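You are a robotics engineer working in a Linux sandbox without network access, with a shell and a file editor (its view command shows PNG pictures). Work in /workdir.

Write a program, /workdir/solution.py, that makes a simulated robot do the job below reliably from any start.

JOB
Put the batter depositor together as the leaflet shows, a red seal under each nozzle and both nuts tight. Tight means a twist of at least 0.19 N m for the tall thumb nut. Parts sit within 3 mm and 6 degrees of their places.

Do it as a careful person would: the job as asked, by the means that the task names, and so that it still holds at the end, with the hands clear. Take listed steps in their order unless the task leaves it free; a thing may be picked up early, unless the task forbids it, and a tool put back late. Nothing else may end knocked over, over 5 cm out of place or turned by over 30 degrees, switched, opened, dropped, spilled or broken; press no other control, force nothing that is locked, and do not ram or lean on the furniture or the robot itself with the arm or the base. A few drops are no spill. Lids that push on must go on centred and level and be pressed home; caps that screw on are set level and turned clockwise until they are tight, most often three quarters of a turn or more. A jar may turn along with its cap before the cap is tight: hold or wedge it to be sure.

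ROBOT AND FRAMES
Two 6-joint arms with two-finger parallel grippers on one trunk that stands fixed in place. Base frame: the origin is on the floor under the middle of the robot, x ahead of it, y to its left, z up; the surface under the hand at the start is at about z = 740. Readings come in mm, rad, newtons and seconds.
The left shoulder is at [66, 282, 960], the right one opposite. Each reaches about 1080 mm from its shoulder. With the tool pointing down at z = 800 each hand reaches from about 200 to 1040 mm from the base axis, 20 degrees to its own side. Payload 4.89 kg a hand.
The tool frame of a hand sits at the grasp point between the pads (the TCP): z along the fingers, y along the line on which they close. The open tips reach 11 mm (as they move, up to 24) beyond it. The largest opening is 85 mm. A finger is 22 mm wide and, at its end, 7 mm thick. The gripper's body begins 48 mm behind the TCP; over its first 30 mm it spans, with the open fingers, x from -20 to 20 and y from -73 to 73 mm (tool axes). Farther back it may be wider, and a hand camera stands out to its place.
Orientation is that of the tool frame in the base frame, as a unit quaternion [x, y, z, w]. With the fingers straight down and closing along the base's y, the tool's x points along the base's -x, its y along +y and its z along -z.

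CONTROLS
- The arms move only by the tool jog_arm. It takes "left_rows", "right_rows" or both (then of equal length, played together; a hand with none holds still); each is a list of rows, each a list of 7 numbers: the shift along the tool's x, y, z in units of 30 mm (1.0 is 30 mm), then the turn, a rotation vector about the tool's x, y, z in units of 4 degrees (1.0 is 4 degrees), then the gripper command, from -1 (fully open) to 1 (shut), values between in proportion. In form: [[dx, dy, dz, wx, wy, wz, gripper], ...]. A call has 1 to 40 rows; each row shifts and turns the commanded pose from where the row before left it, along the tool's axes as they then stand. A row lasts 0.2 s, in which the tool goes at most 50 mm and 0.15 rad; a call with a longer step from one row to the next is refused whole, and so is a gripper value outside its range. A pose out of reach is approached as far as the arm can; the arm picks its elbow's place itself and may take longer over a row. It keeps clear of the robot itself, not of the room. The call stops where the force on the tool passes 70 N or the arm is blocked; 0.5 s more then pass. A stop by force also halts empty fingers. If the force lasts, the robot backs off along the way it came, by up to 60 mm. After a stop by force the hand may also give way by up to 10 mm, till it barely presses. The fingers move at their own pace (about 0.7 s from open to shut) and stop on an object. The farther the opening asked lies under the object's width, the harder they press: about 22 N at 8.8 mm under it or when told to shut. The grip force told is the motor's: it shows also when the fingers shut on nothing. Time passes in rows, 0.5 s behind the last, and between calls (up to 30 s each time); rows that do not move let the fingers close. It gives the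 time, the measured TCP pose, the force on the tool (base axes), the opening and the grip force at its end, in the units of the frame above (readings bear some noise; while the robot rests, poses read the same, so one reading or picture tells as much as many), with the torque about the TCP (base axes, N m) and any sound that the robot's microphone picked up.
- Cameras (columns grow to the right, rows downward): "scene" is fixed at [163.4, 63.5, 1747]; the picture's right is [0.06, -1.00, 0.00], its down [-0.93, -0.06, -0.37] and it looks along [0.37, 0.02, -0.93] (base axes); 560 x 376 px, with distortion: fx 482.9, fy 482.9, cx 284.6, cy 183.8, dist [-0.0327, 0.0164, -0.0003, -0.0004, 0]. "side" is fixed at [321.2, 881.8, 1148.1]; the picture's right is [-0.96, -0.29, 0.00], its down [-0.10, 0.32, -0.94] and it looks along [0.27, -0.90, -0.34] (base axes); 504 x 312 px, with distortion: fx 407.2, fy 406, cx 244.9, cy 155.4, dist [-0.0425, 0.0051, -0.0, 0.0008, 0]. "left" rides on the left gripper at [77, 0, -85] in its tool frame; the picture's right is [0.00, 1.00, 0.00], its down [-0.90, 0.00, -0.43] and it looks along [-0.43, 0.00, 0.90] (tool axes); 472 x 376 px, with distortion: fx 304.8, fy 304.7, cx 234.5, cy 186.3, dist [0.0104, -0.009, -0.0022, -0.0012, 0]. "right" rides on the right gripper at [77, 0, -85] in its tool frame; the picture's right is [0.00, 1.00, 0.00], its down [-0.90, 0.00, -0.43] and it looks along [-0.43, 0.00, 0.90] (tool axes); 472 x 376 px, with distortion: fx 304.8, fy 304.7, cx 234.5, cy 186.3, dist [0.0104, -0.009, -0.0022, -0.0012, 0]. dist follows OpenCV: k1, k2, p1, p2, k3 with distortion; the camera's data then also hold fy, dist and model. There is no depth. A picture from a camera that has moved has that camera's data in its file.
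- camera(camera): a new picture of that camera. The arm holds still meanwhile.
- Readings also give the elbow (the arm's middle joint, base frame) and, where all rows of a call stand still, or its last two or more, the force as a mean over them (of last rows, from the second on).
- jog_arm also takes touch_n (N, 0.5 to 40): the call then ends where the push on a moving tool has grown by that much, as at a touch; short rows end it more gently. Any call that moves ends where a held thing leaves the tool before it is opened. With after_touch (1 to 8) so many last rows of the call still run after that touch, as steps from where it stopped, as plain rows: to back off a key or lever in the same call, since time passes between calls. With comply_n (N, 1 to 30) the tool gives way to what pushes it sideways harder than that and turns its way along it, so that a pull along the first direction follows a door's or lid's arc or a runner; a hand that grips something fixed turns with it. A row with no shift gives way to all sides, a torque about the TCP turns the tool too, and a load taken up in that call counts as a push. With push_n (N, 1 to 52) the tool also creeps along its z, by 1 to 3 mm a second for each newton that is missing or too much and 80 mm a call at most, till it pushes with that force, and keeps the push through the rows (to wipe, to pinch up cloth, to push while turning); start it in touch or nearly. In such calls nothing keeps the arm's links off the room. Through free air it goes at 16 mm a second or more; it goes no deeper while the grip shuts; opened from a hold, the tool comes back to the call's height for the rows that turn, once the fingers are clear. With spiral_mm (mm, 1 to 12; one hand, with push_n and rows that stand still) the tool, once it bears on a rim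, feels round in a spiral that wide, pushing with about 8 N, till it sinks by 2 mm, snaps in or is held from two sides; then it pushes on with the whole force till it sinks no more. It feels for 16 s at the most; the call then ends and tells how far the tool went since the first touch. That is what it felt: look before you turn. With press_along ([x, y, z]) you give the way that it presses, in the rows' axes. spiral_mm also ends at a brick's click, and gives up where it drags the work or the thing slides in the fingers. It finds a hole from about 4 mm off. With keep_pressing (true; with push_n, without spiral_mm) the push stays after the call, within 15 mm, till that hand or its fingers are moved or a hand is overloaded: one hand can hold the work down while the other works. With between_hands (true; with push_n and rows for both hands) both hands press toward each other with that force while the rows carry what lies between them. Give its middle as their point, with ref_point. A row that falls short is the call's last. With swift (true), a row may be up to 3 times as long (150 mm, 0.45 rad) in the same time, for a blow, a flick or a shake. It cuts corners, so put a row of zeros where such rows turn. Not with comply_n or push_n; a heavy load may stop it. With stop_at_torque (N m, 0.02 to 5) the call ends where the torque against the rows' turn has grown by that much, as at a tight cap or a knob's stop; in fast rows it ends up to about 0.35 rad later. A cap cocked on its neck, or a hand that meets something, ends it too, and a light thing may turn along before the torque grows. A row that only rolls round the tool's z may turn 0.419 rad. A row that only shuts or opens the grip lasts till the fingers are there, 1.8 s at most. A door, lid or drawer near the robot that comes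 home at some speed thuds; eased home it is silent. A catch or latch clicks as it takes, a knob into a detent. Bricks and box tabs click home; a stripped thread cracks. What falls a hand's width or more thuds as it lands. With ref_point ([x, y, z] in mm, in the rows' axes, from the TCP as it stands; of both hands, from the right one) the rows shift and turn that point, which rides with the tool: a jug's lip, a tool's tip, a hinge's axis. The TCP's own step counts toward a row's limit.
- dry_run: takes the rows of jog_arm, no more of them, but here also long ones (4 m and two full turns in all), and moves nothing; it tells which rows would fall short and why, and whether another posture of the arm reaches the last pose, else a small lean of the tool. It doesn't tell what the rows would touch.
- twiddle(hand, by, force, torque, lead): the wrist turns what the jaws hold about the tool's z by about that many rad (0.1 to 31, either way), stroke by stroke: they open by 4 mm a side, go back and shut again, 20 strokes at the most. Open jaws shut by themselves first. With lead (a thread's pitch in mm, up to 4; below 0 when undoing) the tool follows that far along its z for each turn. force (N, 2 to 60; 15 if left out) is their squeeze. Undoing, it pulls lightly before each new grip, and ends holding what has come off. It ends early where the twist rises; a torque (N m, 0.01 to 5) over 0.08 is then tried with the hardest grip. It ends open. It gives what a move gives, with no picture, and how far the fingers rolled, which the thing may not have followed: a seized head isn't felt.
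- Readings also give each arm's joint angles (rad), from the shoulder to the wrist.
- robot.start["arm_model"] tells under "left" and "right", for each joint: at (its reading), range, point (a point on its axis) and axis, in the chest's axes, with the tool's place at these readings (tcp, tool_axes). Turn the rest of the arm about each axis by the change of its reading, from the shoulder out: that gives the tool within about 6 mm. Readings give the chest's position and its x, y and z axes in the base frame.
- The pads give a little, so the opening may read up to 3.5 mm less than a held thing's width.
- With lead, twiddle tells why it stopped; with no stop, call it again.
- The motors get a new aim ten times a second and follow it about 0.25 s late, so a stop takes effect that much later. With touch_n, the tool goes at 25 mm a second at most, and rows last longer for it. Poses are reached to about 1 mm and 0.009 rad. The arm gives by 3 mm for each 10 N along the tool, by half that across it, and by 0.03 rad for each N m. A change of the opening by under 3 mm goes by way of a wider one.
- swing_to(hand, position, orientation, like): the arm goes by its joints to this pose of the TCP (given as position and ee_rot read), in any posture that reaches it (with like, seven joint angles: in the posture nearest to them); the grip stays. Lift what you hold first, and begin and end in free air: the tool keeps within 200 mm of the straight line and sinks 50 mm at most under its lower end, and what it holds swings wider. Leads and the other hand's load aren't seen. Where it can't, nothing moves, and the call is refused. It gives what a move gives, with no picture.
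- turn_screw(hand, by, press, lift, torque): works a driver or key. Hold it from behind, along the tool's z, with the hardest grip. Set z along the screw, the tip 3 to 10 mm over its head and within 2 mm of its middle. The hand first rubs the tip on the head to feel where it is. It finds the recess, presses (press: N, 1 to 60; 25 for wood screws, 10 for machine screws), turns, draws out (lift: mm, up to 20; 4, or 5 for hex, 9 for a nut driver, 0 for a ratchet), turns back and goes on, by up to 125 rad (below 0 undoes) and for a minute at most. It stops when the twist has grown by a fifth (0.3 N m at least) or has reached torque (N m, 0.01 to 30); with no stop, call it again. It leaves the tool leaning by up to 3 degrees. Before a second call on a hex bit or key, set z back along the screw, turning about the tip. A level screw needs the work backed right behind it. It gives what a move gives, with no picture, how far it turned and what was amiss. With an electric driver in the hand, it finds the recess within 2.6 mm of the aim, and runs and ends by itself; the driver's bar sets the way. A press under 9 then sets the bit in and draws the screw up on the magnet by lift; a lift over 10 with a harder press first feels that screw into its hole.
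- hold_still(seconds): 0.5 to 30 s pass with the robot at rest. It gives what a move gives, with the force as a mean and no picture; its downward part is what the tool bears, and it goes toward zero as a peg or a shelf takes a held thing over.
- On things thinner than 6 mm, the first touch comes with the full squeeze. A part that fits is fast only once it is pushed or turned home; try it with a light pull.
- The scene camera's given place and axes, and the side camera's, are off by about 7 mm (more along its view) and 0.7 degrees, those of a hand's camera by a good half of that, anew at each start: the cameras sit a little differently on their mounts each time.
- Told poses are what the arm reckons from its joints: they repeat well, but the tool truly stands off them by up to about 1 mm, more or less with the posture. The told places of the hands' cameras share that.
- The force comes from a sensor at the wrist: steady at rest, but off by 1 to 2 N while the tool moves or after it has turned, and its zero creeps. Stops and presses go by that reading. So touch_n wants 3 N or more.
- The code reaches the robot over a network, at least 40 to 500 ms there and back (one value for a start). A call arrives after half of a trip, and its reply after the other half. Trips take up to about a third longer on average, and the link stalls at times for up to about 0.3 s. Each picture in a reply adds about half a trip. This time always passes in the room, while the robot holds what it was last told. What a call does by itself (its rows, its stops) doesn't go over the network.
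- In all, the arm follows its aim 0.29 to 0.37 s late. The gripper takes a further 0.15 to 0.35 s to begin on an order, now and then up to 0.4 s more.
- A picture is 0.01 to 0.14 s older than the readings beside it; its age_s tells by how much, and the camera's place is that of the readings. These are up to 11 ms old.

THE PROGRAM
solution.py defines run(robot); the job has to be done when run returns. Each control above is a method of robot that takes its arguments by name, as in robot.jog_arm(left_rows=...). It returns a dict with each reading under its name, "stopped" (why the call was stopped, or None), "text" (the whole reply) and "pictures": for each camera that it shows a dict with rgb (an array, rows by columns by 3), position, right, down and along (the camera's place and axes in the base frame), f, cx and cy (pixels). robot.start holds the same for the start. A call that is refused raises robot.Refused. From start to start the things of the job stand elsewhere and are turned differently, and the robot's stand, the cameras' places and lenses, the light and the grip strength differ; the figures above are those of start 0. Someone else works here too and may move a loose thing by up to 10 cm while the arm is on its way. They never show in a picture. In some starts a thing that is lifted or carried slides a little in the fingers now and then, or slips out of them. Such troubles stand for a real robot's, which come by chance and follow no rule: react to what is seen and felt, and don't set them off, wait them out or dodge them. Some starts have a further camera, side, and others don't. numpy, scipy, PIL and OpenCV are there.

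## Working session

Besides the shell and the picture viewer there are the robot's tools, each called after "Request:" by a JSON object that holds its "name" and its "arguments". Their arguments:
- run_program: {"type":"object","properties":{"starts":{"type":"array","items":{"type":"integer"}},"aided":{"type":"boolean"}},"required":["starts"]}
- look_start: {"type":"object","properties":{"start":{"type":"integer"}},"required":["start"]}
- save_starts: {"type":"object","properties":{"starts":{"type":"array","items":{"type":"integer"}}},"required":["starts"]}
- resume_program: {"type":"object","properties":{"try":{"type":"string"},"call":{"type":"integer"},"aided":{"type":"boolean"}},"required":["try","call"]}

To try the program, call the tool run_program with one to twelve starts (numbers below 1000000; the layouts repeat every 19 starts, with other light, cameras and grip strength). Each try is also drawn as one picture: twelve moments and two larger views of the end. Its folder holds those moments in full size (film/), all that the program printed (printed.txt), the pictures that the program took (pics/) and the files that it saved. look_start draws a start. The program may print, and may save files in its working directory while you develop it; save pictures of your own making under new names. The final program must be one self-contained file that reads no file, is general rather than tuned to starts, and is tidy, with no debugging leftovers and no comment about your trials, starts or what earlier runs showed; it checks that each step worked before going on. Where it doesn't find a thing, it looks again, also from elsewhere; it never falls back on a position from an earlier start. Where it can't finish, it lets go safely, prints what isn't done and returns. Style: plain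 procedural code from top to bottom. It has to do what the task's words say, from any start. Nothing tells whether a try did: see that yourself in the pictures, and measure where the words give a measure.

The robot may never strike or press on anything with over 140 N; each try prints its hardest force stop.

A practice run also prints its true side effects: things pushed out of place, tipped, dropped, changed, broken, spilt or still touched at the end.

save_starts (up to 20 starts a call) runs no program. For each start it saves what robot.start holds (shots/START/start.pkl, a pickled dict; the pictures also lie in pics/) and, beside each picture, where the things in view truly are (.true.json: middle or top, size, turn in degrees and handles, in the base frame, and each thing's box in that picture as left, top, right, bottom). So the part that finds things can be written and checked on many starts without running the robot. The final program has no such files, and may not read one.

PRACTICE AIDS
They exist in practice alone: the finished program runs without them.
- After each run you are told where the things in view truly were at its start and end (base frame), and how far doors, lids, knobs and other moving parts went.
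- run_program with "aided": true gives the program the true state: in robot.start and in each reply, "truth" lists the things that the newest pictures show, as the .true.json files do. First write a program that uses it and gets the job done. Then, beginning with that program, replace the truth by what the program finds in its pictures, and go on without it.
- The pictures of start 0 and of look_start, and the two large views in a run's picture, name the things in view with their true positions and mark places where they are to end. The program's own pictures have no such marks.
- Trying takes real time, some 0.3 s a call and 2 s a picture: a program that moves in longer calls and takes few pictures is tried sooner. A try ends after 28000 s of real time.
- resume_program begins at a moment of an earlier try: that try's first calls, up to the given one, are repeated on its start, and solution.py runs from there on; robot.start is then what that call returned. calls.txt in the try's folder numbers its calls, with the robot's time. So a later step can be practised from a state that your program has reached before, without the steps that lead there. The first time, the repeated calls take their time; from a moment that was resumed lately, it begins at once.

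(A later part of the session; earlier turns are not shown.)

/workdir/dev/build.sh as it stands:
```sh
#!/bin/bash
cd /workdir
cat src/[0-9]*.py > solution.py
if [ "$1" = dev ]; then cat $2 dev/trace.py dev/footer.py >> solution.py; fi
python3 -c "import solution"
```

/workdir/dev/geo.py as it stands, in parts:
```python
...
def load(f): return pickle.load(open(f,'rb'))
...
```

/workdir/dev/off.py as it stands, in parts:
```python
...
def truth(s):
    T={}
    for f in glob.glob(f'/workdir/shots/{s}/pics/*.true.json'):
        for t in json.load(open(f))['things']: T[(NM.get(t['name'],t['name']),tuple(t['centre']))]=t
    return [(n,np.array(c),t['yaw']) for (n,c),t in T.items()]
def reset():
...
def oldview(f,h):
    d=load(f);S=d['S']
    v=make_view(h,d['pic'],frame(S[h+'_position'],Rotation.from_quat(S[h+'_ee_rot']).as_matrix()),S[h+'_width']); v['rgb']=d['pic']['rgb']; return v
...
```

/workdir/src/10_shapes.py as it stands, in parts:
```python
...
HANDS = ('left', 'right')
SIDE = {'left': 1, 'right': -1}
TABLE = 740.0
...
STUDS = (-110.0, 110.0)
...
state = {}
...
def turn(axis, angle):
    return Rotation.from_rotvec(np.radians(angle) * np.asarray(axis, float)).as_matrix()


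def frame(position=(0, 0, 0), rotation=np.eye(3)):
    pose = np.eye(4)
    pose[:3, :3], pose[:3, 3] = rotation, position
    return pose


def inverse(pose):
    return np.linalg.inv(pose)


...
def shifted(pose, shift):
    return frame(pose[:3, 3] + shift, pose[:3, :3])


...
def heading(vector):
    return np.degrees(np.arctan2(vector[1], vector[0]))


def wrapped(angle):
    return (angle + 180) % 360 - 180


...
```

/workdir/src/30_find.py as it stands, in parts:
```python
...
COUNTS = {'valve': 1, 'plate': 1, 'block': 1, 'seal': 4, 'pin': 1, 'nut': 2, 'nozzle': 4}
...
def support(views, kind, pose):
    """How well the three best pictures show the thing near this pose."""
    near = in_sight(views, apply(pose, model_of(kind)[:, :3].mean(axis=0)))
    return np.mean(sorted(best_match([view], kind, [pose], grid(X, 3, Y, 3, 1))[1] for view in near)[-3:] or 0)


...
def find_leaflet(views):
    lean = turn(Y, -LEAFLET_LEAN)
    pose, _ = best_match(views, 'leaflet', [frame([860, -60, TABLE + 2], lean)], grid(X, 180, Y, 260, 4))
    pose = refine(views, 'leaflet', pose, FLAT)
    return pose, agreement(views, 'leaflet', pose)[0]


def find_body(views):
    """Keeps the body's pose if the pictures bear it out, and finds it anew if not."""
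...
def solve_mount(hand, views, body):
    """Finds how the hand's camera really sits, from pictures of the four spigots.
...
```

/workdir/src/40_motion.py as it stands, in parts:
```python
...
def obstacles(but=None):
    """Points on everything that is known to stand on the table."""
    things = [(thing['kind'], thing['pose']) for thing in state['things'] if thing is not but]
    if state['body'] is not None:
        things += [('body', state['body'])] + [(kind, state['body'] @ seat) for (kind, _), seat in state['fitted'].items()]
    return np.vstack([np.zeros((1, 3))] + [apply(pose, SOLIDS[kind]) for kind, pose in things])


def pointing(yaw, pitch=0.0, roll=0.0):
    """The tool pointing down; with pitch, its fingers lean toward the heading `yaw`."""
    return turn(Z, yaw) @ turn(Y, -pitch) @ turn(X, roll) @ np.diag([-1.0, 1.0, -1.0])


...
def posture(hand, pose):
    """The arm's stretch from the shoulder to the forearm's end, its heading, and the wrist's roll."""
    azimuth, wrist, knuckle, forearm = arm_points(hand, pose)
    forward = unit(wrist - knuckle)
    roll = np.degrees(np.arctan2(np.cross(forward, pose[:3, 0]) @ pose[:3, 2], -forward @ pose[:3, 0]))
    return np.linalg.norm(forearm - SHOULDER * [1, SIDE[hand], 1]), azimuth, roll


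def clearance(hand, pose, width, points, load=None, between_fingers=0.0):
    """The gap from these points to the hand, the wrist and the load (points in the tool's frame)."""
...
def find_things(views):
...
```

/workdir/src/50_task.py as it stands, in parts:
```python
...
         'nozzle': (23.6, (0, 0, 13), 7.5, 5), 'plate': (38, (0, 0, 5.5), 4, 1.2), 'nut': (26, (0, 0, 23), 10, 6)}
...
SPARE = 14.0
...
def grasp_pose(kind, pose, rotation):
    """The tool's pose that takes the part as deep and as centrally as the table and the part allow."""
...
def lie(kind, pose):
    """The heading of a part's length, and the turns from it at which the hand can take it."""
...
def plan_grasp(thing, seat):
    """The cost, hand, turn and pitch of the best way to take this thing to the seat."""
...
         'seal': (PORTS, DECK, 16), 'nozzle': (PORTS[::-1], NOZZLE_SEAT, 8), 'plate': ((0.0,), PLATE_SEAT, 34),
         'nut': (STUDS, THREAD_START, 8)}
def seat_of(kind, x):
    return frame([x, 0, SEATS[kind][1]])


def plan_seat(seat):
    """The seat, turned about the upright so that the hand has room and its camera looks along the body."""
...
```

```bash
cd /workdir && cat src/50_task.py
```

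```text
# ---------------------------------------------------------------- picking up and setting down

# How a part is gripped: its width there, the point of contact in its own frame, how far the
# finger tips pass that point, and the height in its frame below which they must not come.
GRIPS = {'valve': (14, (-30, 0, 6), 4.5, 1.2), 'pin': (16, (0, 0, 29), 9, 18.5), 'seal': (30, (0, 0, 5.5), 4, 1.2),
         'nozzle': (23.6, (0, 0, 13), 7.5, 5), 'plate': (38, (0, 0, 5.5), 4, 1.2), 'nut': (26, (0, 0, 23), 10, 6)}
TOPPLED_GRIPS = {**GRIPS, 'nozzle': (32, (0, 0, 2), 5, -99), 'seal': (30, (0, 0, 4), 5, -99)}
SPARE = 14.0
PITCHES = (-55, -45, -35, -20, 0, 8, 16, 24, 35)


def grip_of(kind, pose):
    return (GRIPS if tilt(pose) < 45 else TOPPLED_GRIPS)[kind]


def skew(tool_pose, pose):
    """The angle between the fingers and the part's way down onto its seat."""
    return 180 - tilt(inverse(tool_pose) @ pose)


def grasp_pose(kind, pose, rotation):
    """The tool's pose that takes the part as deep and as centrally as the table and the part allow."""
    width, contact, bite, shoulder = grip_of(kind, pose)
    floor = apply(pose, SOLIDS[kind])[:, 2].min() + 1.2
    offsets = grid(X, 8, Z, bite - 1.5, 0.5)
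    tips = apply(pose, contact) + (offsets + bite * Z) @ rotation.T
    corners = np.array([tips + side * rotation[:, 0] for side in (11, -11)])
    excess = np.maximum(floor - corners[..., 2], shoulder - apply(inverse(pose), corners)[..., 2]).max(axis=0)
    best = np.argmin(np.linalg.norm(offsets * [0.5, 0, 1], axis=1) + 100 * np.maximum(excess, 0))
    return frame(tips[best] - rotation[:, 2] * tip_reach(width), rotation)


def lie(kind, pose):
    """The heading of a part's length, and the turns from it at which the hand can take it."""
    if kind not in PROFILES:
        return heading(pose[:3, 0]), (0, 180)
    if 8 < tilt(pose) < 172:
        return heading(pose[:3, 2]), (0, 180)
    return 0, range(-180, 180, 15)


def plan_grasp(thing, seat):
    """The cost, hand, turn and pitch of the best way to take this thing to the seat."""
    kind, pose, points = thing['kind'], thing['pose'], obstacles(but=thing)
    along, turns = lie(kind, pose)
    above_seat = frame(apply(state['body'] @ seat, 90 * Z), pointing(0))
    options = []
    for hand, yaw, pitch in itertools.product(HANDS, turns, PITCHES):
        rotation = pointing(along + yaw, pitch)
        aslant = skew(frame(rotation=rotation), pose)
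        if aslant > max(tilt(pose), 24) + 1:
            continue
        grasp = grasp_pose(kind, pose, rotation)
        if reachable(hand, grasp) and reachable(hand, shifted(grasp, 50 * Z)):
            gap = clearance(hand, grasp, grip_of(kind, pose)[0] + SPARE, points)
            fit_hand = reachable(hand, above_seat) and (kind, hand) != ('valve', 'left')
            cost = (3 * max(15 - gap, 0) + 40 * max(4 - gap, 0) + 1.5 * aslant + (0 if fit_hand else 100)
                    + abs(wrapped(along + yaw + 60 * SIDE[hand])) / 20
                    - SIDE[hand] * np.clip(pose[1, 3] - state['body'][1, 3], -150, 150) / 15)
            if gap > 0:
                options.append((cost, hand, yaw, pitch))
    return min(options, default=(np.inf, None, 0, 0))


def squared_up(kind, in_hand, contact):
    """The part's pose in the tool's frame once the pads have centred it and turned it parallel to them."""
    axis, centre = in_hand[:3, 2], apply(in_hand, contact)
    across = unit(Y - axis * axis[1]) if kind in PROFILES else in_hand[:3, 1] * np.sign(in_hand[1, 1])
    return frame(centre * [1, 0, 1], Rotation.from_rotvec(np.cross(across, Y)).as_matrix()) @ frame(-centre) @ in_hand


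def pick(robot, kind, seat):
    plans = [(plan_grasp(thing, seat), thing) for thing in state['things'] if thing['kind'] == kind]
    if not plans:
        raise RuntimeError(f'no loose {kind} is in sight')
    (_, hand, yaw, pitch), thing = min(plans, key=lambda plan: plan[0][0])
    if hand is None:
        raise RuntimeError(f'no hand can get at the {kind}')
    width = grip_of(kind, thing['pose'])[0]
    make_way(robot, hand)
    state['asked'][hand] = width + SPARE
    grasp = grasp_pose(kind, thing['pose'], pointing(lie(kind, thing['pose'])[0] + yaw, pitch))
    travel(robot, hand, grasp @ frame(-45 * Z))
    pose, score = locate(look(robot, hand), kind if tilt(thing['pose']) < 8 else 'loose ' + kind, thing['pose'])
    if score < (0.45 if kind in PROFILES else 0.7):
        state['missed'].append(thing['pose'])
        raise RuntimeError(f'the {kind} is not where it was')
    grasp = grasp_pose(kind, pose, pointing(lie(kind, pose)[0] + yaw, pitch))
    move(robot, hand, grasp @ frame(-36 * Z))
    if feel(robot, hand, grasp, 6, 4):
        raise RuntimeError(f'the fingers met something beside the {kind}')
    set_fingers(robot, hand, 0)
    if not width - 5 < opening(hand) < width + 2:
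        set_fingers(robot, hand, max(width, opening(hand)) + SPARE)
        raise RuntimeError(f'the fingers missed the {kind}')
    in_hand = squared_up(kind, inverse(tool(hand)) @ pose, grip_of(kind, pose)[1])
    state['held'] = {'hand': hand, 'kind': kind, 'pose': in_hand, 'width': width, 'tries': 0}
    state['things'] = [other for other in state['things'] if other is not thing]


def let_go(robot):
    hand = state['held']['hand']
    set_fingers(robot, hand, state['held']['width'] + 12)
    state['held'] = None
    move(robot, hand, tool(hand) @ frame(-50 * Z))


def set_down(robot):
    """Puts the held part on a free spot of the table, as upright as the hand can turn it."""
    held, points = state['held'], obstacles()
    hand, axis = held['hand'], held['pose'][:3, 2]
    pitch = np.clip(np.degrees(np.arctan2(-axis[0], -axis[2])), PITCHES[0], PITCHES[-1])
    ends = np.vstack([load_of(hand), [[side, 0, tip_reach(held['width'])] for side in (11, -11)]])
    middle = np.array([state['leaflet'][0, 3] - 270, state['leaflet'][1, 3], TABLE])
    options = []
    for spot, yaw in itertools.product(middle + grid(X, 160, Y, 320, 32), range(-135, 180, 45)):
        rotation = pointing(yaw, pitch)
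        pose = frame(spot - (ends @ rotation[2]).min() * Z, rotation)
        if reachable(hand, pose) and reachable(hand, shifted(pose, 60 * Z)):
            gap = clearance(hand, pose, held['width'] + 12, points, load_of(hand))
            room = np.linalg.norm(points - spot, axis=1).min()
            options.append((10 * max(25 - gap, 0) + max(110 - room, 0) + abs(spot[1]) / 8
                            + abs(wrapped(yaw + 90 * SIDE[hand])) / 10, pose))
    pose = min(options, key=lambda option: option[0])[1]
    travel(robot, hand, shifted(pose, 25 * Z))
    feel(robot, hand, shifted(pose, -10 * Z), 4)
    let_go(robot)
    state['unsure'] = True


# ---------------------------------------------------------------- fitting the parts

# For each kind of part, in the leaflet's order: where along the body, how high, and how long its way in is.
SEATS = {'valve': ((0.0,), BORE_FLOOR, BODY_END + VALVE_TIP), 'pin': ((PIN_HOLE,), PIN_SEAT, 18),
         'seal': (PORTS, DECK, 16), 'nozzle': (PORTS[::-1], NOZZLE_SEAT, 8), 'plate': ((0.0,), PLATE_SEAT, 34),
         'nut': (STUDS, THREAD_START, 8)}


def seat_of(kind, x):
    return frame([x, 0, SEATS[kind][1]])


def plan_seat(seat):
    """The seat, turned about the upright so that the hand has room and its camera looks along the body."""
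    held, points = state['held'], obstacles()
    hand, options = held['hand'], []
    across = heading(inverse(held['pose'])[:3, 1])
    for spin in {'valve': (0,), 'plate': (0, 180)}.get(held['kind'], np.arange(0, 360, 45) - across):
        turned = seat @ frame(rotation=turn(Z, spin))
        pose = state['body'] @ turned @ inverse(held['pose'])
        if held['kind'] == 'valve' or reachable(hand, pose) and reachable(hand, shifted(pose, 60 * Z)):
            gap = clearance(hand, shifted(pose, 8 * Z), held['width'] + 12, points, between_fingers=held['width'])
            options.append((100 * max(3 - gap, 0) + 300 * abs(np.cos(np.radians(across + spin)))
                            + abs(wrapped(across + spin + 90 * SIDE[hand])), turned))
    if not options:
        raise RuntimeError(f'the {hand} hand does not reach the seat')
    return min(options, key=lambda option: option[0])[1]


def sight_seat(robot, seat, offset):
    """Holds the part near its seat and looks at both. Returns the tool's pose that has it seated."""
    held = state['held']
    hand = held['hand']
    travel(robot, hand, state['body'] @ shifted(seat, offset) @ inverse(held['pose']))
    view = look(robot, hand)
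    held['pose'] = seen_in_hand(view)
    view = mask_out(view, apply(view['tool'], load_of(hand)))
    if held['kind'] == 'pin':
        expected = state['body'] @ frame([PIN_HOLE, 0, BORE_FLOOR + 12])
        hole, score = locate(view, 'pin hole', expected)
        if score > 0.6:
            return shifted(state['body'] @ seat, hole[:3, 3] - expected[:3, 3]) @ inverse(held['pose'])
    elif check_body([view]):
        return state['body'] @ seat @ inverse(held['pose'])
    raise RuntimeError(f'the seat of the {held["kind"]} is not where it was')


def lower_onto(robot, seat):
    """Lowers the held part onto its seat, feeling for the way in if it meets a rim."""
    hand, kind = state['held']['hand'], state['held']['kind']
    depth = SEATS[kind][2]
    goal = sight_seat(robot, seat, (0, 50, 65) if kind == 'plate' else (0, 0, depth + 42))
    move(robot, hand, shifted(goal, Z * (depth + 20)), shifted(goal, Z * (depth + 6)))
    touched = feel(robot, hand, shifted(goal, -5 * Z), 5)
    for reach in (1.0, 1.6):
        if not touched or tool(hand)[2, 3] < goal[2, 3] + 0.8:
            break
        here = tool(hand)
        down = (-here[2, :3]).tolist()
        if kind == 'plate':
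            centre = here @ state['held']['pose']
            sways = [frame(rotation=turn(Z, 1.2 * reach * side)) for side in (1, -1)]
            sways += [frame(1.5 * reach * way) for way in spokes(4)]
            poses = [pose for sway in sways for pose in [centre @ sway @ inverse(centre) @ here] * 3 + [here]]
            jog(robot, hand, poses + [here], push_n=4, press_along=down)
        else:
            jog(robot, hand, [here] * 3, push_n=8, spiral_mm=3.5 * reach, press_along=down)
    short = tool(hand)[2, 3] - goal[2, 3]
    if not touched or short > 4:
        move(robot, hand, shifted(tool(hand), Z * (depth + 20 - short)))
        raise RuntimeError(f'the {kind} does not go onto its seat')
    let_go(robot)


def slide_valve_in(robot, seat):
    """Finds the bore with the valve's tip and slides the valve in until the fingers near the body."""
    hand, depth = state['held']['hand'], SEATS['valve'][2]
    goal = sight_seat(robot, seat, (-60, 50, 80))
    way, aside = state['body'][:3, :2].T
    entry = shifted(goal, -way * depth)
    move(robot, hand, shifted(entry, -15 * way + 80 * Z), shifted(entry, -15 * way))
    for left, up in ((0, 0), (0, 3), (0, -3), (3, 0), (-3, 0), (0, 6), (0, -6)):
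        aim = shifted(entry, left * aside + up * Z)
        move(robot, hand, shifted(aim, -8 * way))
        if not feel(robot, hand, shifted(aim, 15 * way), 4):
            break
    else:
        move(robot, hand, shifted(entry, -20 * way))
        raise RuntimeError('the valve does not enter the bore')
    feel(robot, hand, shifted(aim, 155 * way), 7, 5)
    if (tool(hand) - entry)[:3, 3] @ way < 70:
        feel(robot, hand, shifted(aim, -20 * way), 15, 5)
        raise RuntimeError('the valve binds in the bore')
    let_go(robot)


def push_valve_home(robot):
    """Pushes a valve that sticks out of the bore home with the finger tips, if there is one."""
    hand, body = 'right', state['body']
    way, rotation = body[:3, 0], pointing(heading(body[:3, 0]))
    make_way(robot, hand)
    state['asked'][hand] = 85
    travel(robot, hand, within_reach(hand, aimed_at(apply(body, [-260, 0, DECK]), rotation, 290)))
    middle = shifted(body @ seat_of('valve', 0), -120 * way)
    valve, score = best_match([look(robot, hand)], 'handle', [middle], grid(way, 122, body[:3, 1], 4, 1))
    if score < 0.6:
        return
    out = -apply(inverse(body), valve[:3, 3])[0]
    home = frame(apply(body, [-154 - 11, 0, BORE_FLOOR + 2 + tip_reach(0)]), rotation)
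    state['asked'][hand] = 4
    move(robot, hand, shifted(home, -way * (out + 18) + 70 * Z), shifted(home, -way * (out + 18)))
    if not feel(robot, hand, shifted(home, -6 * way), 8, 5):
        feel(robot, hand, shifted(home, 2 * way), 4)
    state['asked'][hand] = 60
    move(robot, hand, shifted(tool(hand), -8 * way), shifted(tool(hand), -8 * way + 90 * Z))


def confirm(robot, hand, kind, seat):
    """Looks whether the part sits on its seat: from where the hand is and, in doubt, from three more sides."""
    if not seen_in_place([look(robot, hand)], kind, seat) and not seen_in_place(inspect_body(robot), kind, seat):
        raise RuntimeError(f'the {kind} is not seen on its seat')


def fit(robot, kind, x):
    """One try at getting a part of this kind onto its seat. It may only get as far as righting one."""
    seat = seat_of(kind, x)
    if state['held'] is None:
        pick(robot, kind, seat)
    held = state['held']
    hand = held['hand']
    held['tries'] += 1
    if held['tries'] > 2 or (kind, hand) == ('valve', 'left') or skew(np.eye(4), held['pose']) > (58 if kind == 'pin' else 32):
        set_down(robot)
        return
    if kind == 'valve':
        slide_valve_in(robot, seat)
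        push_valve_home(robot)
    else:
        lower_onto(robot, plan_seat(seat))
    confirm(robot, hand, kind, seat)
    state['fitted'][kind, x] = seat


# ---------------------------------------------------------------- tightening

# The twist to tighten with (N m), and the one that has to do if the fingers slip before that.
TWISTS = (0.27, 0.21)
LEAD = 1.0


def turn_nut(robot, x, down_to):
    """Screws the nut down to this height, or until it has twice withstood the twist. Returns whether it has."""
    seat = state['fitted']['nut', x]
    hand = 'left' if (state['body'] @ seat)[1, 3] > 0 else 'right'
    rotation = pointing(heading(state['body'][:3, 0]) - 90 - 90 * SIDE[hand])
    make_way(robot, hand)
    state['asked'][hand] = 60
    travel(robot, hand, shifted(grasp_pose('nut', state['body'] @ seat, rotation), 45 * Z))
    confirm(robot, hand, 'nut', seat)
    grasp = grasp_pose('nut', state['body'] @ seat, rotation)
    make_way(robot, hand)
    set_fingers(robot, hand, GRIPS['nut'][0] + SPARE)
    travel(robot, hand, shifted(grasp, 30 * Z))
    if feel(robot, hand, grasp, 6, 4):
        raise RuntimeError('the fingers met something beside the nut')
    height, holds = seat[2, 3], 0
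    while height > down_to + 0.1 and holds < 2:
        twist, limit = (TWISTS[0], max(down_to, NUT_SEAT - 1.2)) if height > NUT_SEAT - 1 else (TWISTS[1], down_to)
        reply = note(robot.twiddle(hand=hand, by=min((height - limit) * 2 * np.pi / LEAD, 31), torque=twist, lead=LEAD))
        rolled, resisted = reply['fingers rolled'], 'rose to the torque' in reply['text']
        holds = 0 if not resisted else holds + 1 if rolled < 0.6 else 1
        height -= max(rolled, 0 if resisted else 1) * LEAD / (2 * np.pi)
        seat[2, 3] = max(height, NUT_SEAT)
    move(robot, hand, shifted(tool(hand), 50 * Z))
    return holds == 2


def run_nut_down(robot, x):
    """Brings the nut just short of the plate, so that tightening the other one cannot tip the plate."""
    turn_nut(robot, x, NUT_SEAT + 0.5)
    state['done'].add(('run down', x))


def tighten_nut(robot, x):
    if not turn_nut(robot, x, NUT_SEAT - 3):
        raise RuntimeError('a nut does not get tight')
    state['done'].add(('tight', x))


# ---------------------------------------------------------------- the job

TRIES = 8


def take_stock(robot, kind):
    """After a trouble: finds out what is held, where everything is, and which seats of this kind are filled."""
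    note(robot.hold_still(seconds=1.0))
    held = state['held']
    if held is not None and opening(held['hand']) < min(held['width'] - 8, 8):
        print(f'The {held["kind"]} has slipped out of the fingers.')
        state['held'] = None
    if state['held'] is not None:
        inspect_body(robot)
    else:
        first = state['leaflet'] is None
        survey(robot)
        if kind in SEATS and not first:
            views = inspect_body(robot)
            if kind == 'valve' and not any(thing['kind'] == kind for thing in state['things']):
                push_valve_home(robot)
                views = inspect_body(robot)
            state['fitted'].update({(kind, x): seat_of(kind, x) for x in SEATS[kind][0]
                                    if seen_in_place(views, kind, seat_of(kind, x))})
    state['unsure'] = False


def is_done(step):
    return step in state['fitted'] or step in state['done']


def carry_out(robot, step):
    kind, x = step
    for _ in range(TRIES):
        try:
            if state['unsure']:
                take_stock(robot, kind)
            if is_done(step):
                break
            if kind == 'run down':
                run_nut_down(robot, x)
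            elif kind == 'tight':
                tighten_nut(robot, x)
            else:
                fit(robot, kind, x)
        except (RuntimeError, robot.Refused) as trouble:
            print(f'Trouble: {trouble}.')
            state['unsure'] = True
    return is_done(step)


def run(robot):
    state.update(readings=dict(robot.start), mount={hand: np.eye(4) for hand in HANDS}, calibrated={},
                 wood={hand: [] for hand in HANDS}, asked={hand: 85 for hand in HANDS}, held=None, body=None,
                 leaflet=None, things=[], missed=[], fitted={}, done=set(), surveys=0, unsure=True)
    steps = [(kind, x) for kind in SEATS for x in SEATS[kind][0]]
    steps += [('run down', STUDS[1]), ('tight', STUDS[0]), ('tight', STUDS[1])]
    for step in steps:
        if not carry_out(robot, step):
            break
    try:
        if state['held'] is not None:
            set_down(robot)
        if all(is_done(step) for step in steps):
            views = inspect_body(robot)
            for (kind, x), seat in state['fitted'].items():
                if kind != 'seal' and not seen_in_place(views, kind, seat):
                    print(f'The last look does not confirm the {kind} at {x:+.0f} mm.')
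        for hand in HANDS:
            park(robot, hand)
    except (RuntimeError, robot.Refused) as trouble:
        print(f'Trouble while finishing: {trouble}.')
    undone = [f'{kind} at {x:+.0f} mm' for kind, x in steps if not is_done((kind, x))]
    print('Not done: ' + ', '.join(undone) + '.' if undone else 'The depositor is put together and both nuts are tight.')
```

```bash
cd /workdir && cat dev/footer.py dev/trace.py dev/off.py dev/ed.py dev/sv.py dev/x3.py dev/t9.py dev/t5.py
```

```text
# ======================= development tracing (not part of the final program)
import pickle as _pk, time as _tm, traceback as _tb
_L = {'f': None, 'n': 0, 'calls': 0, 'truth': {}, 'depth': 0}
def _fmt(a):
    if isinstance(a, np.ndarray) and a.shape == (4, 4):
        R = a[:3, :3]
        s = 1 if R[2, 2] > 0 else -1
        return '<%.1f %.1f %.1f y%.1f z(%.1f %.1f)%s>' % (*a[:3, 3], heading(s * R[:, 0]), *np.degrees(np.arcsin(np.clip(R[:2, 2], -1, 1))), '' if s > 0 else 'v')
    if isinstance(a, np.ndarray): return str(np.round(a, 1).tolist()) if a.size < 8 else 'arr%s' % (a.shape,)
    if isinstance(a, dict):
        if 'told' in a: return 'v%d' % a.get('n', -1)
        if 'kind' in a: return a['kind'] + _fmt(a['pose'])
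        return 'dict'
    if isinstance(a, (list, tuple)): return '[' + ' '.join(_fmt(x) for x in a[:15]) + ']'
    if isinstance(a, (float, np.floating)): return '%.2f' % a
    if isinstance(a, _Proxy): return ''
    return str(a)
def mark(*a):
    _L['f'].write('%s#%d %s\n' % (' ' * _L['depth'], _L['calls'], ' '.join(_fmt(x) for x in a))); _L['f'].flush()
_STD = ('clock', 'left_', 'right_', 'chest', 'left joints', 'right joints', 'truth')
class _Proxy:
    def __init__(s, r): s.r = r; s.start = r.start; s.Refused = r.Refused
    def __getattr__(s, name):
        def f(**kw):
            rep = getattr(s.r, name)(**kw); _L['calls'] += 1
            if name == 'camera':
                _L['pic'] = rep['pictures'][kw['camera']]; _L['tr'] = rep.get('truth')
                for t in rep.get('truth') or []:
                    key = (t['name'], tuple(t['centre']), t['tilt'])
                    if key not in _L['truth']:
                        _L['truth'][key] = 1
                        if _L['n'] >= 12: mark('TRUTH', t['name'], np.array(t['centre']), t['yaw'], 'tilt', t['tilt'])
            else:
                if name == 'twiddle' and not _L.get('tw'): _L['tw'] = 1; mark('KEYS', str({k: v for k, v in rep.items() if not k.startswith(_STD) and k != 'text'}))
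                h = kw.get('hand') or ('left' if 'left_rows' in kw else 'right')
                extra = [l for l in rep['text'].split('\n') if not l.startswith(_STD)]
                opt = {k: v for k, v in kw.items() if not k.endswith('rows') and k not in ('hand', 'press_along')}
                if h + '_position' in rep:
                    mark('~' if not (opt or extra) else '+', name if name != 'jog_arm' else '', h[0], len(kw.get(h + '_rows', [])), str(opt or ''), frame(rep[h + '_position'], Rotation.from_quat(rep[h + '_ee_rot']).as_matrix()), 'F', str(rep[h + '_force']), 'T', str(rep[h + '_wrist_torque']), 'w', str(rep[h + '_width']), str(rep[h + '_finger_force']), 't', str(rep['clock']), ' | '.join(extra).replace('the force on the tool changed by as much as was asked', 'TOUCH').split('; the commanded')[0])
            return rep
        return f
_look = look
def look(robot, hand):
    v = _look(robot, hand); v['n'] = _L['n']; _L['n'] += 1
    st = {k: x for k, x in state.items() if k != 'readings'}
    _pk.dump({'hand': hand, 'pic': _L['pic'], 'tool': v['tool'], 'width': opening(hand), 'state': st, 'truth': _L['tr'], 'call': _L['calls']}, open('v_%03d.pkl' % v['n'], 'wb'))
    return v
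def _trace(name, enter):
    g = globals()[name]
    def f(*a, **kw):
        if enter: mark('>', name, *a, *kw.values()); _L['depth'] += 1
        try:
            r = g(*a, **kw)
        except Exception as e:
            mark('!', name, repr(e)); raise
        finally:
            _L['depth'] -= enter
        if not enter: mark(name, *a, *kw.values(), '->', r)
        elif r is not None: mark('<', name, r)
        return r
    globals()[name] = f
for _n in TRACE_IN.split():
    if _n in globals(): _trace(_n, 1)
for _n in TRACE_OUT.split():
    if _n in globals(): _trace(_n, 0)
_run = run
def run(robot):
    _L['f'] = open('log.txt', 'w')
    try:
        (globals().get('experiment') or _run)(_Proxy(robot))
    except Exception:
        mark(_tb.format_exc()); print(_tb.format_exc()[-600:])
    mark('cpu', _tm.process_time())
TRACE_IN = 'survey pick lower_onto slide_valve_in push_valve_home turn_nut set_down take_stock inspect_body'
TRACE_OUT = 'solve_mount locate seen_in_hand check_body measure_seat find_things'
import glob, json, pickle, sys, time
src=''.join(open(f).read() for f in sorted(glob.glob('/workdir/src/[0-9]*.py')))
exec(compile(src,'sol','exec'))
np.set_printoptions(suppress=True, precision=2, linewidth=200)
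from geo import load, cat
NM={'depositor body':'body','slide valve':'valve','stop pin':'pin','red seal':'seal','steel nozzle':'nozzle','clamp plate':'plate','tall thumb nut':'nut','pin block':'block'}
def truth(s):
    T={}
    for f in glob.glob(f'/workdir/shots/{s}/pics/*.true.json'):
        for t in json.load(open(f))['things']: T[(NM.get(t['name'],t['name']),tuple(t['centre']))]=t
    return [(n,np.array(c),t['yaw']) for (n,c),t in T.items()]
def reset():
    state.clear(); state.update(mount={h:np.eye(4) for h in HANDS},calibrated={},wood={h:[] for h in HANDS},fitted={})
def oldview(f,h):
    d=load(f);S=d['S']
    v=make_view(h,d['pic'],frame(S[h+'_position'],Rotation.from_quat(S[h+'_ee_rot']).as_matrix()),S[h+'_width']); v['rgb']=d['pic']['rgb']; return v
def draw(view,items,scale=2,crop=None,text=''):
    im=cv2.resize(view['rgb'][...,::-1],None,fx=scale,fy=scale,interpolation=cv2.INTER_CUBIC)
    for c in cv2.findContours((view['free']<.5).astype(np.uint8),cv2.RETR_LIST,cv2.CHAIN_APPROX_SIMPLE)[0]: cv2.polylines(im,[((c+.5)*scale).astype(np.int32)],True,(120,60,0))
    Q=[]
    for kind,pose in items:
        q=(project(view,outline(view,kind,pose)[0])+.5)*scale-.5;Q+=list(q)
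        for x,y in q.round().astype(int): cv2.rectangle(im,(x,y),(x+(scale>2),y+(scale>2)),(0,255,0),-1)
    if crop:
        c=np.mean(Q,0) if Q else (0,0); im=cv2.getRectSubPix(im,(crop,crop),(round(c[0])-.5,round(c[1])-.5))
    im=im[::-1,::-1].copy()
    cv2.putText(im,text,(3,12),0,0.42,(0,0,0),3);cv2.putText(im,text,(3,12),0,0.42,(0,255,255))
    return im
def sub(f,a,b):
    f='/workdir/src/'+f if '/' not in f else f
    s=open(f).read(); assert s.count(a)==1,(f,a,s.count(a)); open(f,'w').write(s.replace(a,b))
from off import *
def view(run,n):
    d=load(f'/workdir/runs/{run}/v_{n:03d}.pkl'); state.clear(); state.update(d['state'])
    if 'covered' in state: state['fitted']={(k,s[0,3]):s for k,s in state['fitted']}; state['held']=state['held'][d['hand']]; state['held'] and state['held'].update(hand=d['hand'],seen=state['held']['pose'])
    v=make_view(d['hand'],d['pic'],d['tool'],d['width']); v['rgb']=d['pic']['rgb']; v['truth']=d['truth']; v['call']=d['call']; v['n']=n; return v
if __name__=='__main__':
    run=sys.argv[1]; cols=int(sys.argv[2]); sc=float(sys.argv[3]); I=[]
    for n in map(int,sys.argv[4:]):
        v=view(run,n); h=state['held']
        I.append(draw(v,[(h['kind'],v['tool']@h['pose'])] if h else [],sc,text='v%d #%d'%(n,v['call'])))
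    cv2.imwrite('/workdir/dev/a.png',cat(I,cols))


def restore(robot, run, n):
    import pickle
    d = pickle.load(open(f'/workdir/runs/{run}/v_{n:03d}.pkl', 'rb'))
    state.update(d['state'])
    state['readings'] = dict(robot.start)
    if 'covered' in state:
        del state['covered']
        state['fitted'] = {(k, s[0, 3]): seat_of(k, s[0, 3]) for k, s in state['fitted']}
        state['held'] = state['held'][d['hand']]
        if state['held']: state['held'].update(hand=d['hand'], tries=0, width=GRIPS[state['held']['kind']][0])
        state.update(missed=[], done=set(), surveys=1, unsure=False)


def gauge(robot, x):
    seat = state['fitted']['nut', x]
    hand = 'left' if (state['body'] @ seat)[1, 3] > 0 else 'right'
    rotation = pointing(heading(state['body'][:3, 0]) - 90 - 90 * SIDE[hand])
    make_way(robot, hand)
    state['asked'][hand] = 40
    g = grasp_pose('nut', state['body'] @ seat, rotation)
    travel(robot, hand, shifted(g, 45 * Z))
    move(robot, hand, g)
    for tq in (0.15, 0.2, 0.25, 0.3, 0.36):
        move(robot, hand, g)
        set_fingers(robot, hand, 0)
        t = tool(hand)
        jog(robot, hand, [t @ frame(rotation=turn(Z, a)) for a in range(2, 62, 2)], stop_at_torque=tq)
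        set_fingers(robot, hand, 40)
        look(robot, hand)
        mark('gauge', str([(t['centre'][2], t['yaw']) for t in _L['tr'] if 'nut' in t['name'] or 'body' in t['name']]))
    move(robot, hand, shifted(tool(hand), 50 * Z))


TRIES = 2
def experiment(robot):
    restore(robot, '012_start0', 13)
    for x in STUDS[::-1]:
        gauge(robot, x)
from sv import *
import os
for rg in (range(9,21),range(22,34),range(35,47)):
    V=[view('011_start0',n) for n in rg]; b=state['body']; print('old %.2f'%support(V,'body',b),['%.2f'%support(V,'body',b@frame(d*X)) for d in (-42,42)],end=' '); state['body']=None; find_body(V); print(state['body'][:3,3]-b[:3,3],angle_between(b,state['body']))
V=[view('012_start0',n) for n in (11,12,13)]; b=state['body']; print('old %.2f'%support(V,'body',b),end=' '); state['body']=None; find_body(V); print(state['body'][:3,3]-b[:3,3],angle_between(b,state['body']))
for s in (1,2,3,5,8,10,11,12,15,16,17,18):
    reset(); state['body']=None
    V=[oldview(f,'left' if 'left' in f else 'right') for f in sorted(glob.glob(f'/workdir/runs/007_start{s}/sv_*'))]
    find_body(V); b=state['body']; t=[x for x in truth(s) if x[0]=='body'][0]
    print(s,['%.2f'%support(V,'body',b@frame(d*X)) for d in (0,-42,42)],(b[:2,3]-t[1][:2]).round(1),round(wrapped(2*(heading(b[:3,0])-t[2]))/2,1))
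from off import *
IM=[]
for s in map(int,sys.argv[1:]):
    reset(); d=f'../runs/007_start{s}/'; T=truth(s)
    sv=lambda:[oldview(d+f'sv_{h}_{k}.pkl',h) for k in range(6) for h in HANDS]
    V=sv(); t0=time.time()
    f=sightings([V[3]],'body')+sightings([V[8]],'body'); f.sort(key=lambda x:-x[0]); body=f[0][1]; print('==',s,'body',[round(x[0],2) for x in f],end=' ')
    for h in HANDS:
        e,b=solve_mount(h,[oldview(d+f'cal_{h}_{k:02d}.pkl',h) for k in range(7)],body); state['calibrated'][h]=b
        print('|',round(e,2),state['mount'][h][:3,3],b[:3,3],round(heading(b[:3,0]),2),end=' ')
    print()
    V=sv(); out=''
    for kind in COUNTS:
        f=sightings(V,kind); out+=' '+kind+':'
        for sc,p in f[:COUNTS[kind]+2]:
            dd=min([np.hypot(*(c-p[:3,3])[:2]) for n,c,y in T if n==kind]+[999])
            out+=' %.2f'%sc+('' if dd<1.6 else '(e%.0f)'%dd if dd<10 else '[X %.0f,%.0f]'%tuple(p[:2,3]))
    p,sc=find_leaflet([V[4],V[5],V[6],V[7]])
    print(out,'leaf',p[:2,3],round(sc,2),'t%.0f'%(time.time()-t0))
```

```bash
cd /workdir && nproc && free -g && ls runs/008_start0 | head -20 && ls runs/007_start1 && python3 -c "
import json
d=json.load(open('shots/0/pics/000_scene.true.json'))
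print(json.dumps(d)[:2500])"
```

```text
2
               total        used        free      shared  buff/cache   available
Mem:               3           0           3           0           0           3
Swap:              0           0           0
calls.txt
film
film.png
log.txt
pics
printed.txt
solution.py
v_000.pkl
v_001.pkl
v_002.pkl
v_003.pkl
v_004.pkl
v_005.pkl
v_006.pkl
v_007.pkl
v_008.pkl
v_009.pkl
v_010.pkl
v_011.pkl
v_012.pkl
cal_left_00.pkl
cal_left_00.png
cal_left_01.pkl
cal_left_01.png
cal_left_02.pkl
cal_left_02.png
cal_left_03.pkl
cal_left_03.png
cal_left_04.pkl
cal_left_04.png
cal_left_05.pkl
cal_left_05.png
cal_left_06.pkl
cal_left_06.png
cal_right_00.pkl
cal_right_00.png
cal_right_01.pkl
cal_right_01.png
cal_right_02.pkl
cal_right_02.png
cal_right_03.pkl
cal_right_03.png
cal_right_04.pkl
cal_right_04.png
cal_right_05.pkl
cal_right_05.png
cal_right_06.pkl
cal_right_06.png
calls.txt
film
film.png
pics
printed.txt
solution.py
sv_left_0.pkl
sv_left_0.png
sv_left_1.pkl
sv_left_1.png
sv_left_2.pkl
sv_left_2.png
sv_left_3.pkl
sv_left_3.png
sv_left_4.pkl
sv_left_4.png
sv_left_5.pkl
sv_left_5.png
sv_right_0.pkl
sv_right_0.png
sv_right_1.pkl
sv_right_1.png
sv_right_2.pkl
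sv_right_2.png
sv_right_3.pkl
sv_right_3.png
sv_right_4.pkl
sv_right_4.png
sv_right_5.pkl
sv_right_5.png
{"time_s": 0.0, "things": [{"name": "depositor body", "centre": [602.0, 84.0, 793.0], "size": [264.0, 116.0, 106.0], "yaw": -88.0, "tilt": 0, "foot_top_z": [740.0, 846.0], "box": [220, 140, 340, 190]}, {"name": "slide valve", "centre": [425.0, -184.0, 754.0], "size": [306.0, 26.0, 28.0], "yaw": -173.0, "tilt": 0, "foot_top_z": [740.0, 768.0], "box": [389, 180, 422, 323]}, {"name": "stop pin", "centre": [718.0, 134.0, 757.0], "size": [16.0, 16.0, 35.0], "yaw": -59.0, "tilt": 0, "foot_top_z": [740.0, 775.0], "box": [258, 108, 266, 119]}, {"name": "red seal", "centre": [527.0, 345.0, 744.0], "size": [30.0, 30.0, 8.0], "yaw": 88.0, "tilt": 0, "foot_top_z": [740.0, 748.0], "box": [152, 181, 167, 195]}, {"name": "steel nozzle", "centre": [729.0, 80.0, 759.0], "size": [32.0, 32.0, 38.0], "yaw": -15.0, "tilt": 0, "foot_top_z": [740.0, 778.0], "box": [279, 105, 292, 122]}, {"name": "red seal", "centre": [396.0, 181.0, 744.0], "size": [30.0, 30.0, 8.0], "yaw": 67.0, "tilt": 0, "foot_top_z": [740.0, 748.0], "box": [221, 244, 236, 259]}, {"name": "steel nozzle", "centre": [632.0, -159.0, 759.0], "size": [32.0, 32.0, 38.0], "yaw": -46.0, "tilt": 0, "foot_top_z": [740.0, 778.0], "box": [381, 150, 395, 166]}, {"name": "red seal", "centre": [616.0, 329.0, 744.0], "size": [30.0, 30.0, 8.0], "yaw": -127.0, "tilt": 0, "foot_top_z": [740.0, 748.0], "box": [165, 146, 179, 159]}, {"name": "steel nozzle", "centre": [723.0, -182.0, 759.0], "size": [32.0, 32.0, 38.0], "yaw": -170.0, "tilt": 0, "foot_top_z": [740.0, 778.0], "box": [390, 114, 404, 130]}, {"name": "red seal", "centre": [712.0, 362.0, 744.0], "size": [30.0, 30.0, 8.0], "yaw": 131.0, "tilt": 0, "foot_top_z": [740.0, 748.0], "box":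 [158, 113, 165, 121]}, {"name": "steel nozzle", "centre": [749.0, -280.0, 759.0], "size": [32.0, 32.0, 38.0], "yaw": -36.0, "tilt": 0, "foot_top_z": [740.0, 778.0], "box": [431, 107, 445, 123]}, {"name": "clamp plate", "centre": [501.0, 189.0, 744.0], "size": [248.0, 38.0, 8.0], "yaw": -89.0, "tilt": 0, "foot_top_z": [740.0, 748.0], "box": [171, 193, 287, 215]}, {"name": "tall thumb nut", "centre": [734.0, -40.0, 754.0], "size": [26.0, 26.0, 28.0], "yaw": 89.0, "tilt": 0, "foot_top_z": [740.0, 768.0], "box": [332, 106, 343, 119]}, {"name": "tall thumb nut", "centre": [712.0, 20.0, 754.0], "size": [26.0, 26.0, 28.0], "yaw": 71.0, "tilt": 0, "foot_top_z": [740.0, 768.0], "box": [305, 113, 317, 127]}, {"name": "pin block", "centre": [730.0, 245.0, 751.0], "size": [50.0, 50.0, 22.0], "yaw": -90.0
```

```bash
cd /workdir/dev && sed -i "s#/sv_\*'#/sv_*.pkl'#" t9.py && cat > t9.py <<'E'
from sv import *
for s in (1,2,3,5,8,10,11,12,15,16,17,18):
    reset(); state.update(body=None,missed=[],things=[])
    d=f'/workdir/runs/007_start{s}/'
    t0=time.time()
    V=[oldview(f,'left' if 'left' in f else 'right') for f in sorted(glob.glob(d+'sv_*.pkl'))]
    find_body(V); b=state['body']; T=truth(s); t=[x for x in T if x[0]=='body'][0]
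    print(s,['%.2f'%support(V,'body',b@frame(d*X)) for d in (0,-42,42)],(b[:2,3]-t[1][:2]).round(1),round(wrapped(2*(heading(b[:3,0])-t[2]))/2,1),end=' ')
    for h in HANDS:
        e,b=solve_mount(h,[oldview(d+f'cal_{h}_{k:02d}.pkl',h) for k in range(7)],state['body']); state['calibrated'][h]=b[2,3]; state['body']=b; print(round(e,2),end=' ')
    state['leaflet']=find_leaflet([v for v in V if v['told'][0,3]>680])[0]
    th=find_things(V); state['things']=th
    print(len(th),[(x['kind'],x['pose'][:2,3].round()) for x in th[1:] if min([np.hypot(*(c-x['pose'][:3,3])[:2]) for n,c,y in T if n==x['kind']]+[99])>2.5],'t%.0f'%(time.time()-t0))
    pickle.dump(dict(state),open(f'st_{s}.pkl','wb'))
E
python3 t9.py
```

```text
1 ['0.76', '0.51', '0.52'] [-3.8  0.2] -0.4 0.39 0.22 15 [] t19
2 ['0.70', '0.55', '0.59'] [-1.9 -4.1] -0.2 0.19 0.28 15 [] t18
3 ['0.87', '0.53', '0.61'] [3.1 0.9] -0.2 0.27 0.3 15 [] t16
5 ['0.82', '0.53', '0.59'] [ 4.1 -2.4] 0.3 0.22 0.22 15 [] t16
8 ['0.90', '0.58', '0.57'] [-0.6  1.1] -0.3 0.31 0.16 15 [] t16
10 ['0.88', '0.60', '0.63'] [-1.8 -4.7] -0.5 0.18 0.31 15 [('block', array([780.,  96.]))] t17
11 ['0.95', '0.56', '0.51'] [ 0.5 -2.1] 0.2 0.26 0.19 15 [] t20
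12 ['0.92', '0.55', '0.54'] [ 5.5 -1.9] -0.1 0.25 0.16 15 [] t20
15 ['0.81', '0.57', '0.62'] [ 0.1 -4.3] 0.1 0.17 0.25 15 [('valve', array([ 547., -383.]))] t21
16 ['0.88', '0.57', '0.65'] [-1.4  2.4] -0.1 0.24 0.21 15 [] t20
17 ['0.81', '0.56', '0.64'] [ 5.1 -3.5] -0.4 0.3 0.3 15 [] t23
18 ['0.66', '0.51', '0.45'] [-1.9  3.9] -0.2 0.55 0.29 15 [] t18
```

```bash
cd /workdir/dev && cat > t10.py <<'E'
from off import *
print([x for x in truth(10) if x[0]=='block'],[x for x in truth(15) if x[0]=='valve'])
for s in range(19):
    reset(); T=truth(s)
    if glob.glob(f'st_{s}.pkl'): state.update(pickle.load(open(f'st_{s}.pkl','rb')))
    else:
        th=[]
        for n,c,y in T:
            if n=='body': state['body']=frame([c[0],c[1],TABLE],turn(Z,y if np.sin(np.radians(y))>0 else y+180))
            elif n in COUNTS: th.append({'kind':n,'pose':frame([c[0],c[1],TABLE],turn(Z,y+(180 if n=='valve' else 0)))})
            elif 'leaflet' in n: th.append({'kind':'leaflet','pose':frame([c[0]-93,c[1],TABLE+2],turn(Y,-55))}); state['leaflet']=th[-1]['pose']
        state['things']=th
    if s in (1,2): print([ (t['kind'],t['pose'][:3,3],heading(t['pose'][:3,0])) for t in state['things'] if t['kind'] in('valve','leaflet')],[x for x in T if x[0]=='valve' or 'leaflet' in x[0]])
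    print('==',s,len(state['things']),'body',state['body'][:2,3].round(),round(heading(state['body'][:3,0])),end=' ')
    for kind in SEATS:
        for x in SEATS[kind][0]:
            seat=seat_of(kind,x)
            plans=[(plan_grasp(t,seat),t) for t in state['things'] if t['kind']==kind]
            if not plans: print('NO',kind,end=' '); continue
            (cost,hand,yaw,pitch),thing=min(plans,key=lambda p:p[0][0])
            if hand is None: print('UNREACH',kind,end=' '); continue
            g=grasp_pose(kind,thing['pose'],pointing(lie(kind,thing['pose'])[0]+yaw,pitch))
            gap=clearance(hand,g,GRIPS[kind][0]+SPARE,obstacles(but=thing))
            state['held']={'hand':hand,'kind':kind,'pose':inverse(g)@thing['pose'],'width':GRIPS[kind][0]}
            state['things']=[o for o in state['things'] if o is not thing]
            try:
                t=plan_seat(seat); p=state['body']@t@inverse(state['held']['pose']); sg=clearance(hand,shifted(p,8*Z),GRIPS[kind][0]+12,obstacles(),between_fingers=GRIPS[kind][0])
                ex='' 
                if kind=='valve':
                    ex=str([tuple(np.round(posture(hand,shifted(p,-d*state['body'][:3,0]))[::2]).astype(int).tolist()) for d in (291,120)]) if hand=='right' else '(via left)'
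                else:
                    a=wrapped(heading(-p[:3,0])-heading(state['body'][:3,0])+90)
                    if abs(a+90*SIDE[hand])>1: ex+='[sw%.0f]'%a
                    if sg<3: ex+='[sg%.0f]'%sg
            except RuntimeError as e: ex='!!'+str(e)
            print(f"{kind[:3]}:{hand[0]}"+(f"p{pitch}" if pitch else '')+(f"g{gap:.0f}" if gap<10 else '')+ex,end=' ')
            state['fitted'][kind,x]=seat
    for x in STUDS:
        seat=seat_of('nut',x); hand='left' if (state['body']@seat)[1,3]>0 else 'right'
        g=grasp_pose('nut',state['body']@seat,pointing(heading(state['body'][:3,0])-90-90*SIDE[hand])); print(hand[0],np.round(posture(hand,g)),end='')
    print()
E
python3 t10.py
```

```text
[] [('valve', array([ 544., -383.,  754.]), 173.0)]
== 0 15 body [602.  84.] 92 val:r[(477, 87), (547, 71)] pin:l[sg2] sea:l sea:l sea:l sea:l noz:r noz:r noz:r noz:r pla:lg6 nut:r nut:r r [581.  24.  68.]l [494. -10. -78.]
[('leaflet', array([781.77,  -1.64, 742.  ]), np.float64(-0.12302918553342757)), ('valve', array([ 494.86, -135.67,  740.  ]), np.float64(90.01958004880025))] [('valve', array([ 495., -136.,  754.]), -90.0)]
== 1 15 body [606.  24.] 93 val:r[(469, 94), (521, 77)] pin:r[sg2] sea:l sea:l sea:l sea:l noz:r noz:r noz:r noz:r pla:l nut:r nut:r r [553.  19.  73.]l [522. -15. -72.]
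[('leaflet', array([883.32,  -1.64, 742.  ]), np.float64(-0.17556869750623968)), ('valve', array([ 788.8, -292.3,  740. ]), np.float64(66.128732834975))] [('valve', array([ 789., -293.,  754.]), -114.0)]
== 2 15 body [780.  60.] 99 val:r[(682, 97), (709, 84)] pin:l[sg2] sea:l sea:l sea:l sea:l noz:l noz:r noz:r noz:r pla:l nut:r nut:l r [731.  17.  81.]l [653.  -9. -72.]
== 3 15 body [666.  -0.] 90 val:r[(509, 93), (558, 78)] pin:l[sg2] sea:l sea:l sea:l sea:r noz:r noz:r noz:r noz:rp8 pla:l nut:r nut:r r [589.  16.  74.]l [588. -16. -74.]
== 4 15 body [621. -33.] 86 val:r[(437, -87), (494, -104)] pin:l[sg2] sea:l sea:l sea:l sea:lp8g4 noz:r noz:r noz:r noz:rp8 pla:l nut:r nut:r r [528.  14.  72.]l [572. -19. -75.]
== 5 15 body [751. -26.] 89 val:r[(582, 94), (624, 80)] pin:l[sg2] sea:l sea:l sea:l sea:l noz:r noz:l noz:r noz:rp16 pla:l nut:r nut:r r [651.  12.  77.]l [677. -16. -76.]
== 6 13 body [715.  50.] 90 val:r[(567, -91), (624, -105)] pin:l[sg2] sea:l sea:l sea:l sea:l noz:r noz:r noz:r noz:r pla:r nut:r nut:r r [654.  18.  72.]l [612. -11. -79.]
== 7 14 body [615.  65.] 89 val:r[(468, -94), (541, -110)] pin:l[sg2] sea:l sea:l sea:r sea:r noz:r noz:r noz:r noz:r pla:l nut:r nut:rp24 r [576.  23.  66.]l [518. -11. -80.]
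== 8 15 body [644. -98.] 89 val:r[(473, 102), (500, 85)] pin:r[sg2] sea:l sea:l sea:l sea:l noz:r noz:r noz:r noz:l pla:l nut:r nut:r r [528.   7.  82.]l [621. -24. -67.]
== 9 14 body [ 715. -100.] 90 val:r[(550, 102), (572, 87)] pin:l[sg2] sea:l sea:l sea:l sea:lp24g6 noz:r noz:r noz:l noz:rp8 pla:l nut:r nut:rp16 r [596.   7.  83.]l [679. -22. -68.]
== 10 15 body [661. -94.] 91 val:r[(501, -77), (523, -93)] pin:r[sg2] sea:l sea:l sea:l sea:l noz:r noz:r noz:r noz:r pla:l nut:r nut:r r [549.   8.  83.]l [630. -23. -66.]
== 11 15 body [811. -53.] 105 val:r[(734, -69), (717, -81)] pin:lp8[sg2] sea:r sea:r sea:l sea:l noz:r noz:r noz:r noz:rp8 pla:r nut:r nut:r r [729.   9.  96.]l [716. -17. -57.]
== 12 15 body [783. -44.] 90 val:r[(621, 96), (653, 83)] pin:lp8[sg2] sea:r sea:l sea:l sea:lp24 noz:r noz:r noz:r noz:r pla:l nut:r nut:r r [677.  10.  80.]l [710. -16. -73.]
== 13 14 body [726.  52.] 87 val:r[(562, 85), (628, 71)] pin:l[sg2] sea:l sea:l sea:l sea:l noz:r noz:r noz:r noz:r pla:l nut:r nut:lp-20g5 r [660.  18.  69.]l [627. -10. -83.]
== 14 14 body [708.  78.] 84 val:r[(535, -100), (617, -114)] pin:l[sg2] sea:l sea:l sea:l sea:l noz:r noz:r noz:r noz:l pla:l nut:r nut:l r [653.  21.  63.]l [607.  -8. -88.]
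== 15 15 body [ 615. -150.] 90 val:r[(454, 109), (464, 92)] pin:l[sg2] sea:l sea:l sea:l sea:r noz:r noz:r noz:r noz:r pla:l nut:r nut:r r [489.   3.  88.]r [581.  23.  67.]
== 16 15 body [ 665. -150.] 90 val:r[(502, -72), (512, -89)] pin:lg9[sg2] sea:l sea:l sea:l sea:l noz:r noz:r noz:r noz:l pla:l nut:r nut:rp16 r [535.   2.  88.]r [622.  21.  69.]
== 17 15 body [657. 105.] 90 val:r[(526, 83), (600, 69)] pin:l[sg2] sea:l sea:l sea:l sea:l noz:r noz:r noz:r noz:l pla:l nut:r nut:r r [634.  24.  66.]l [541.  -7. -83.]
== 18 15 body [607. -64.] 87 val:r[(426, -82), (472, -100)] pin:r[sg2] sea:l sea:l sea:l sea:l noz:r noz:l noz:r noz:rp24g9 pla:l nut:r nut:r r [504.  11.  76.]l [576. -23. -70.]
```

```bash
cd /workdir && printf '\n\nTRIES = 3\n' > dev/x5.py && dev/build.sh dev dev/x5.py
```

```text
(no output)
```

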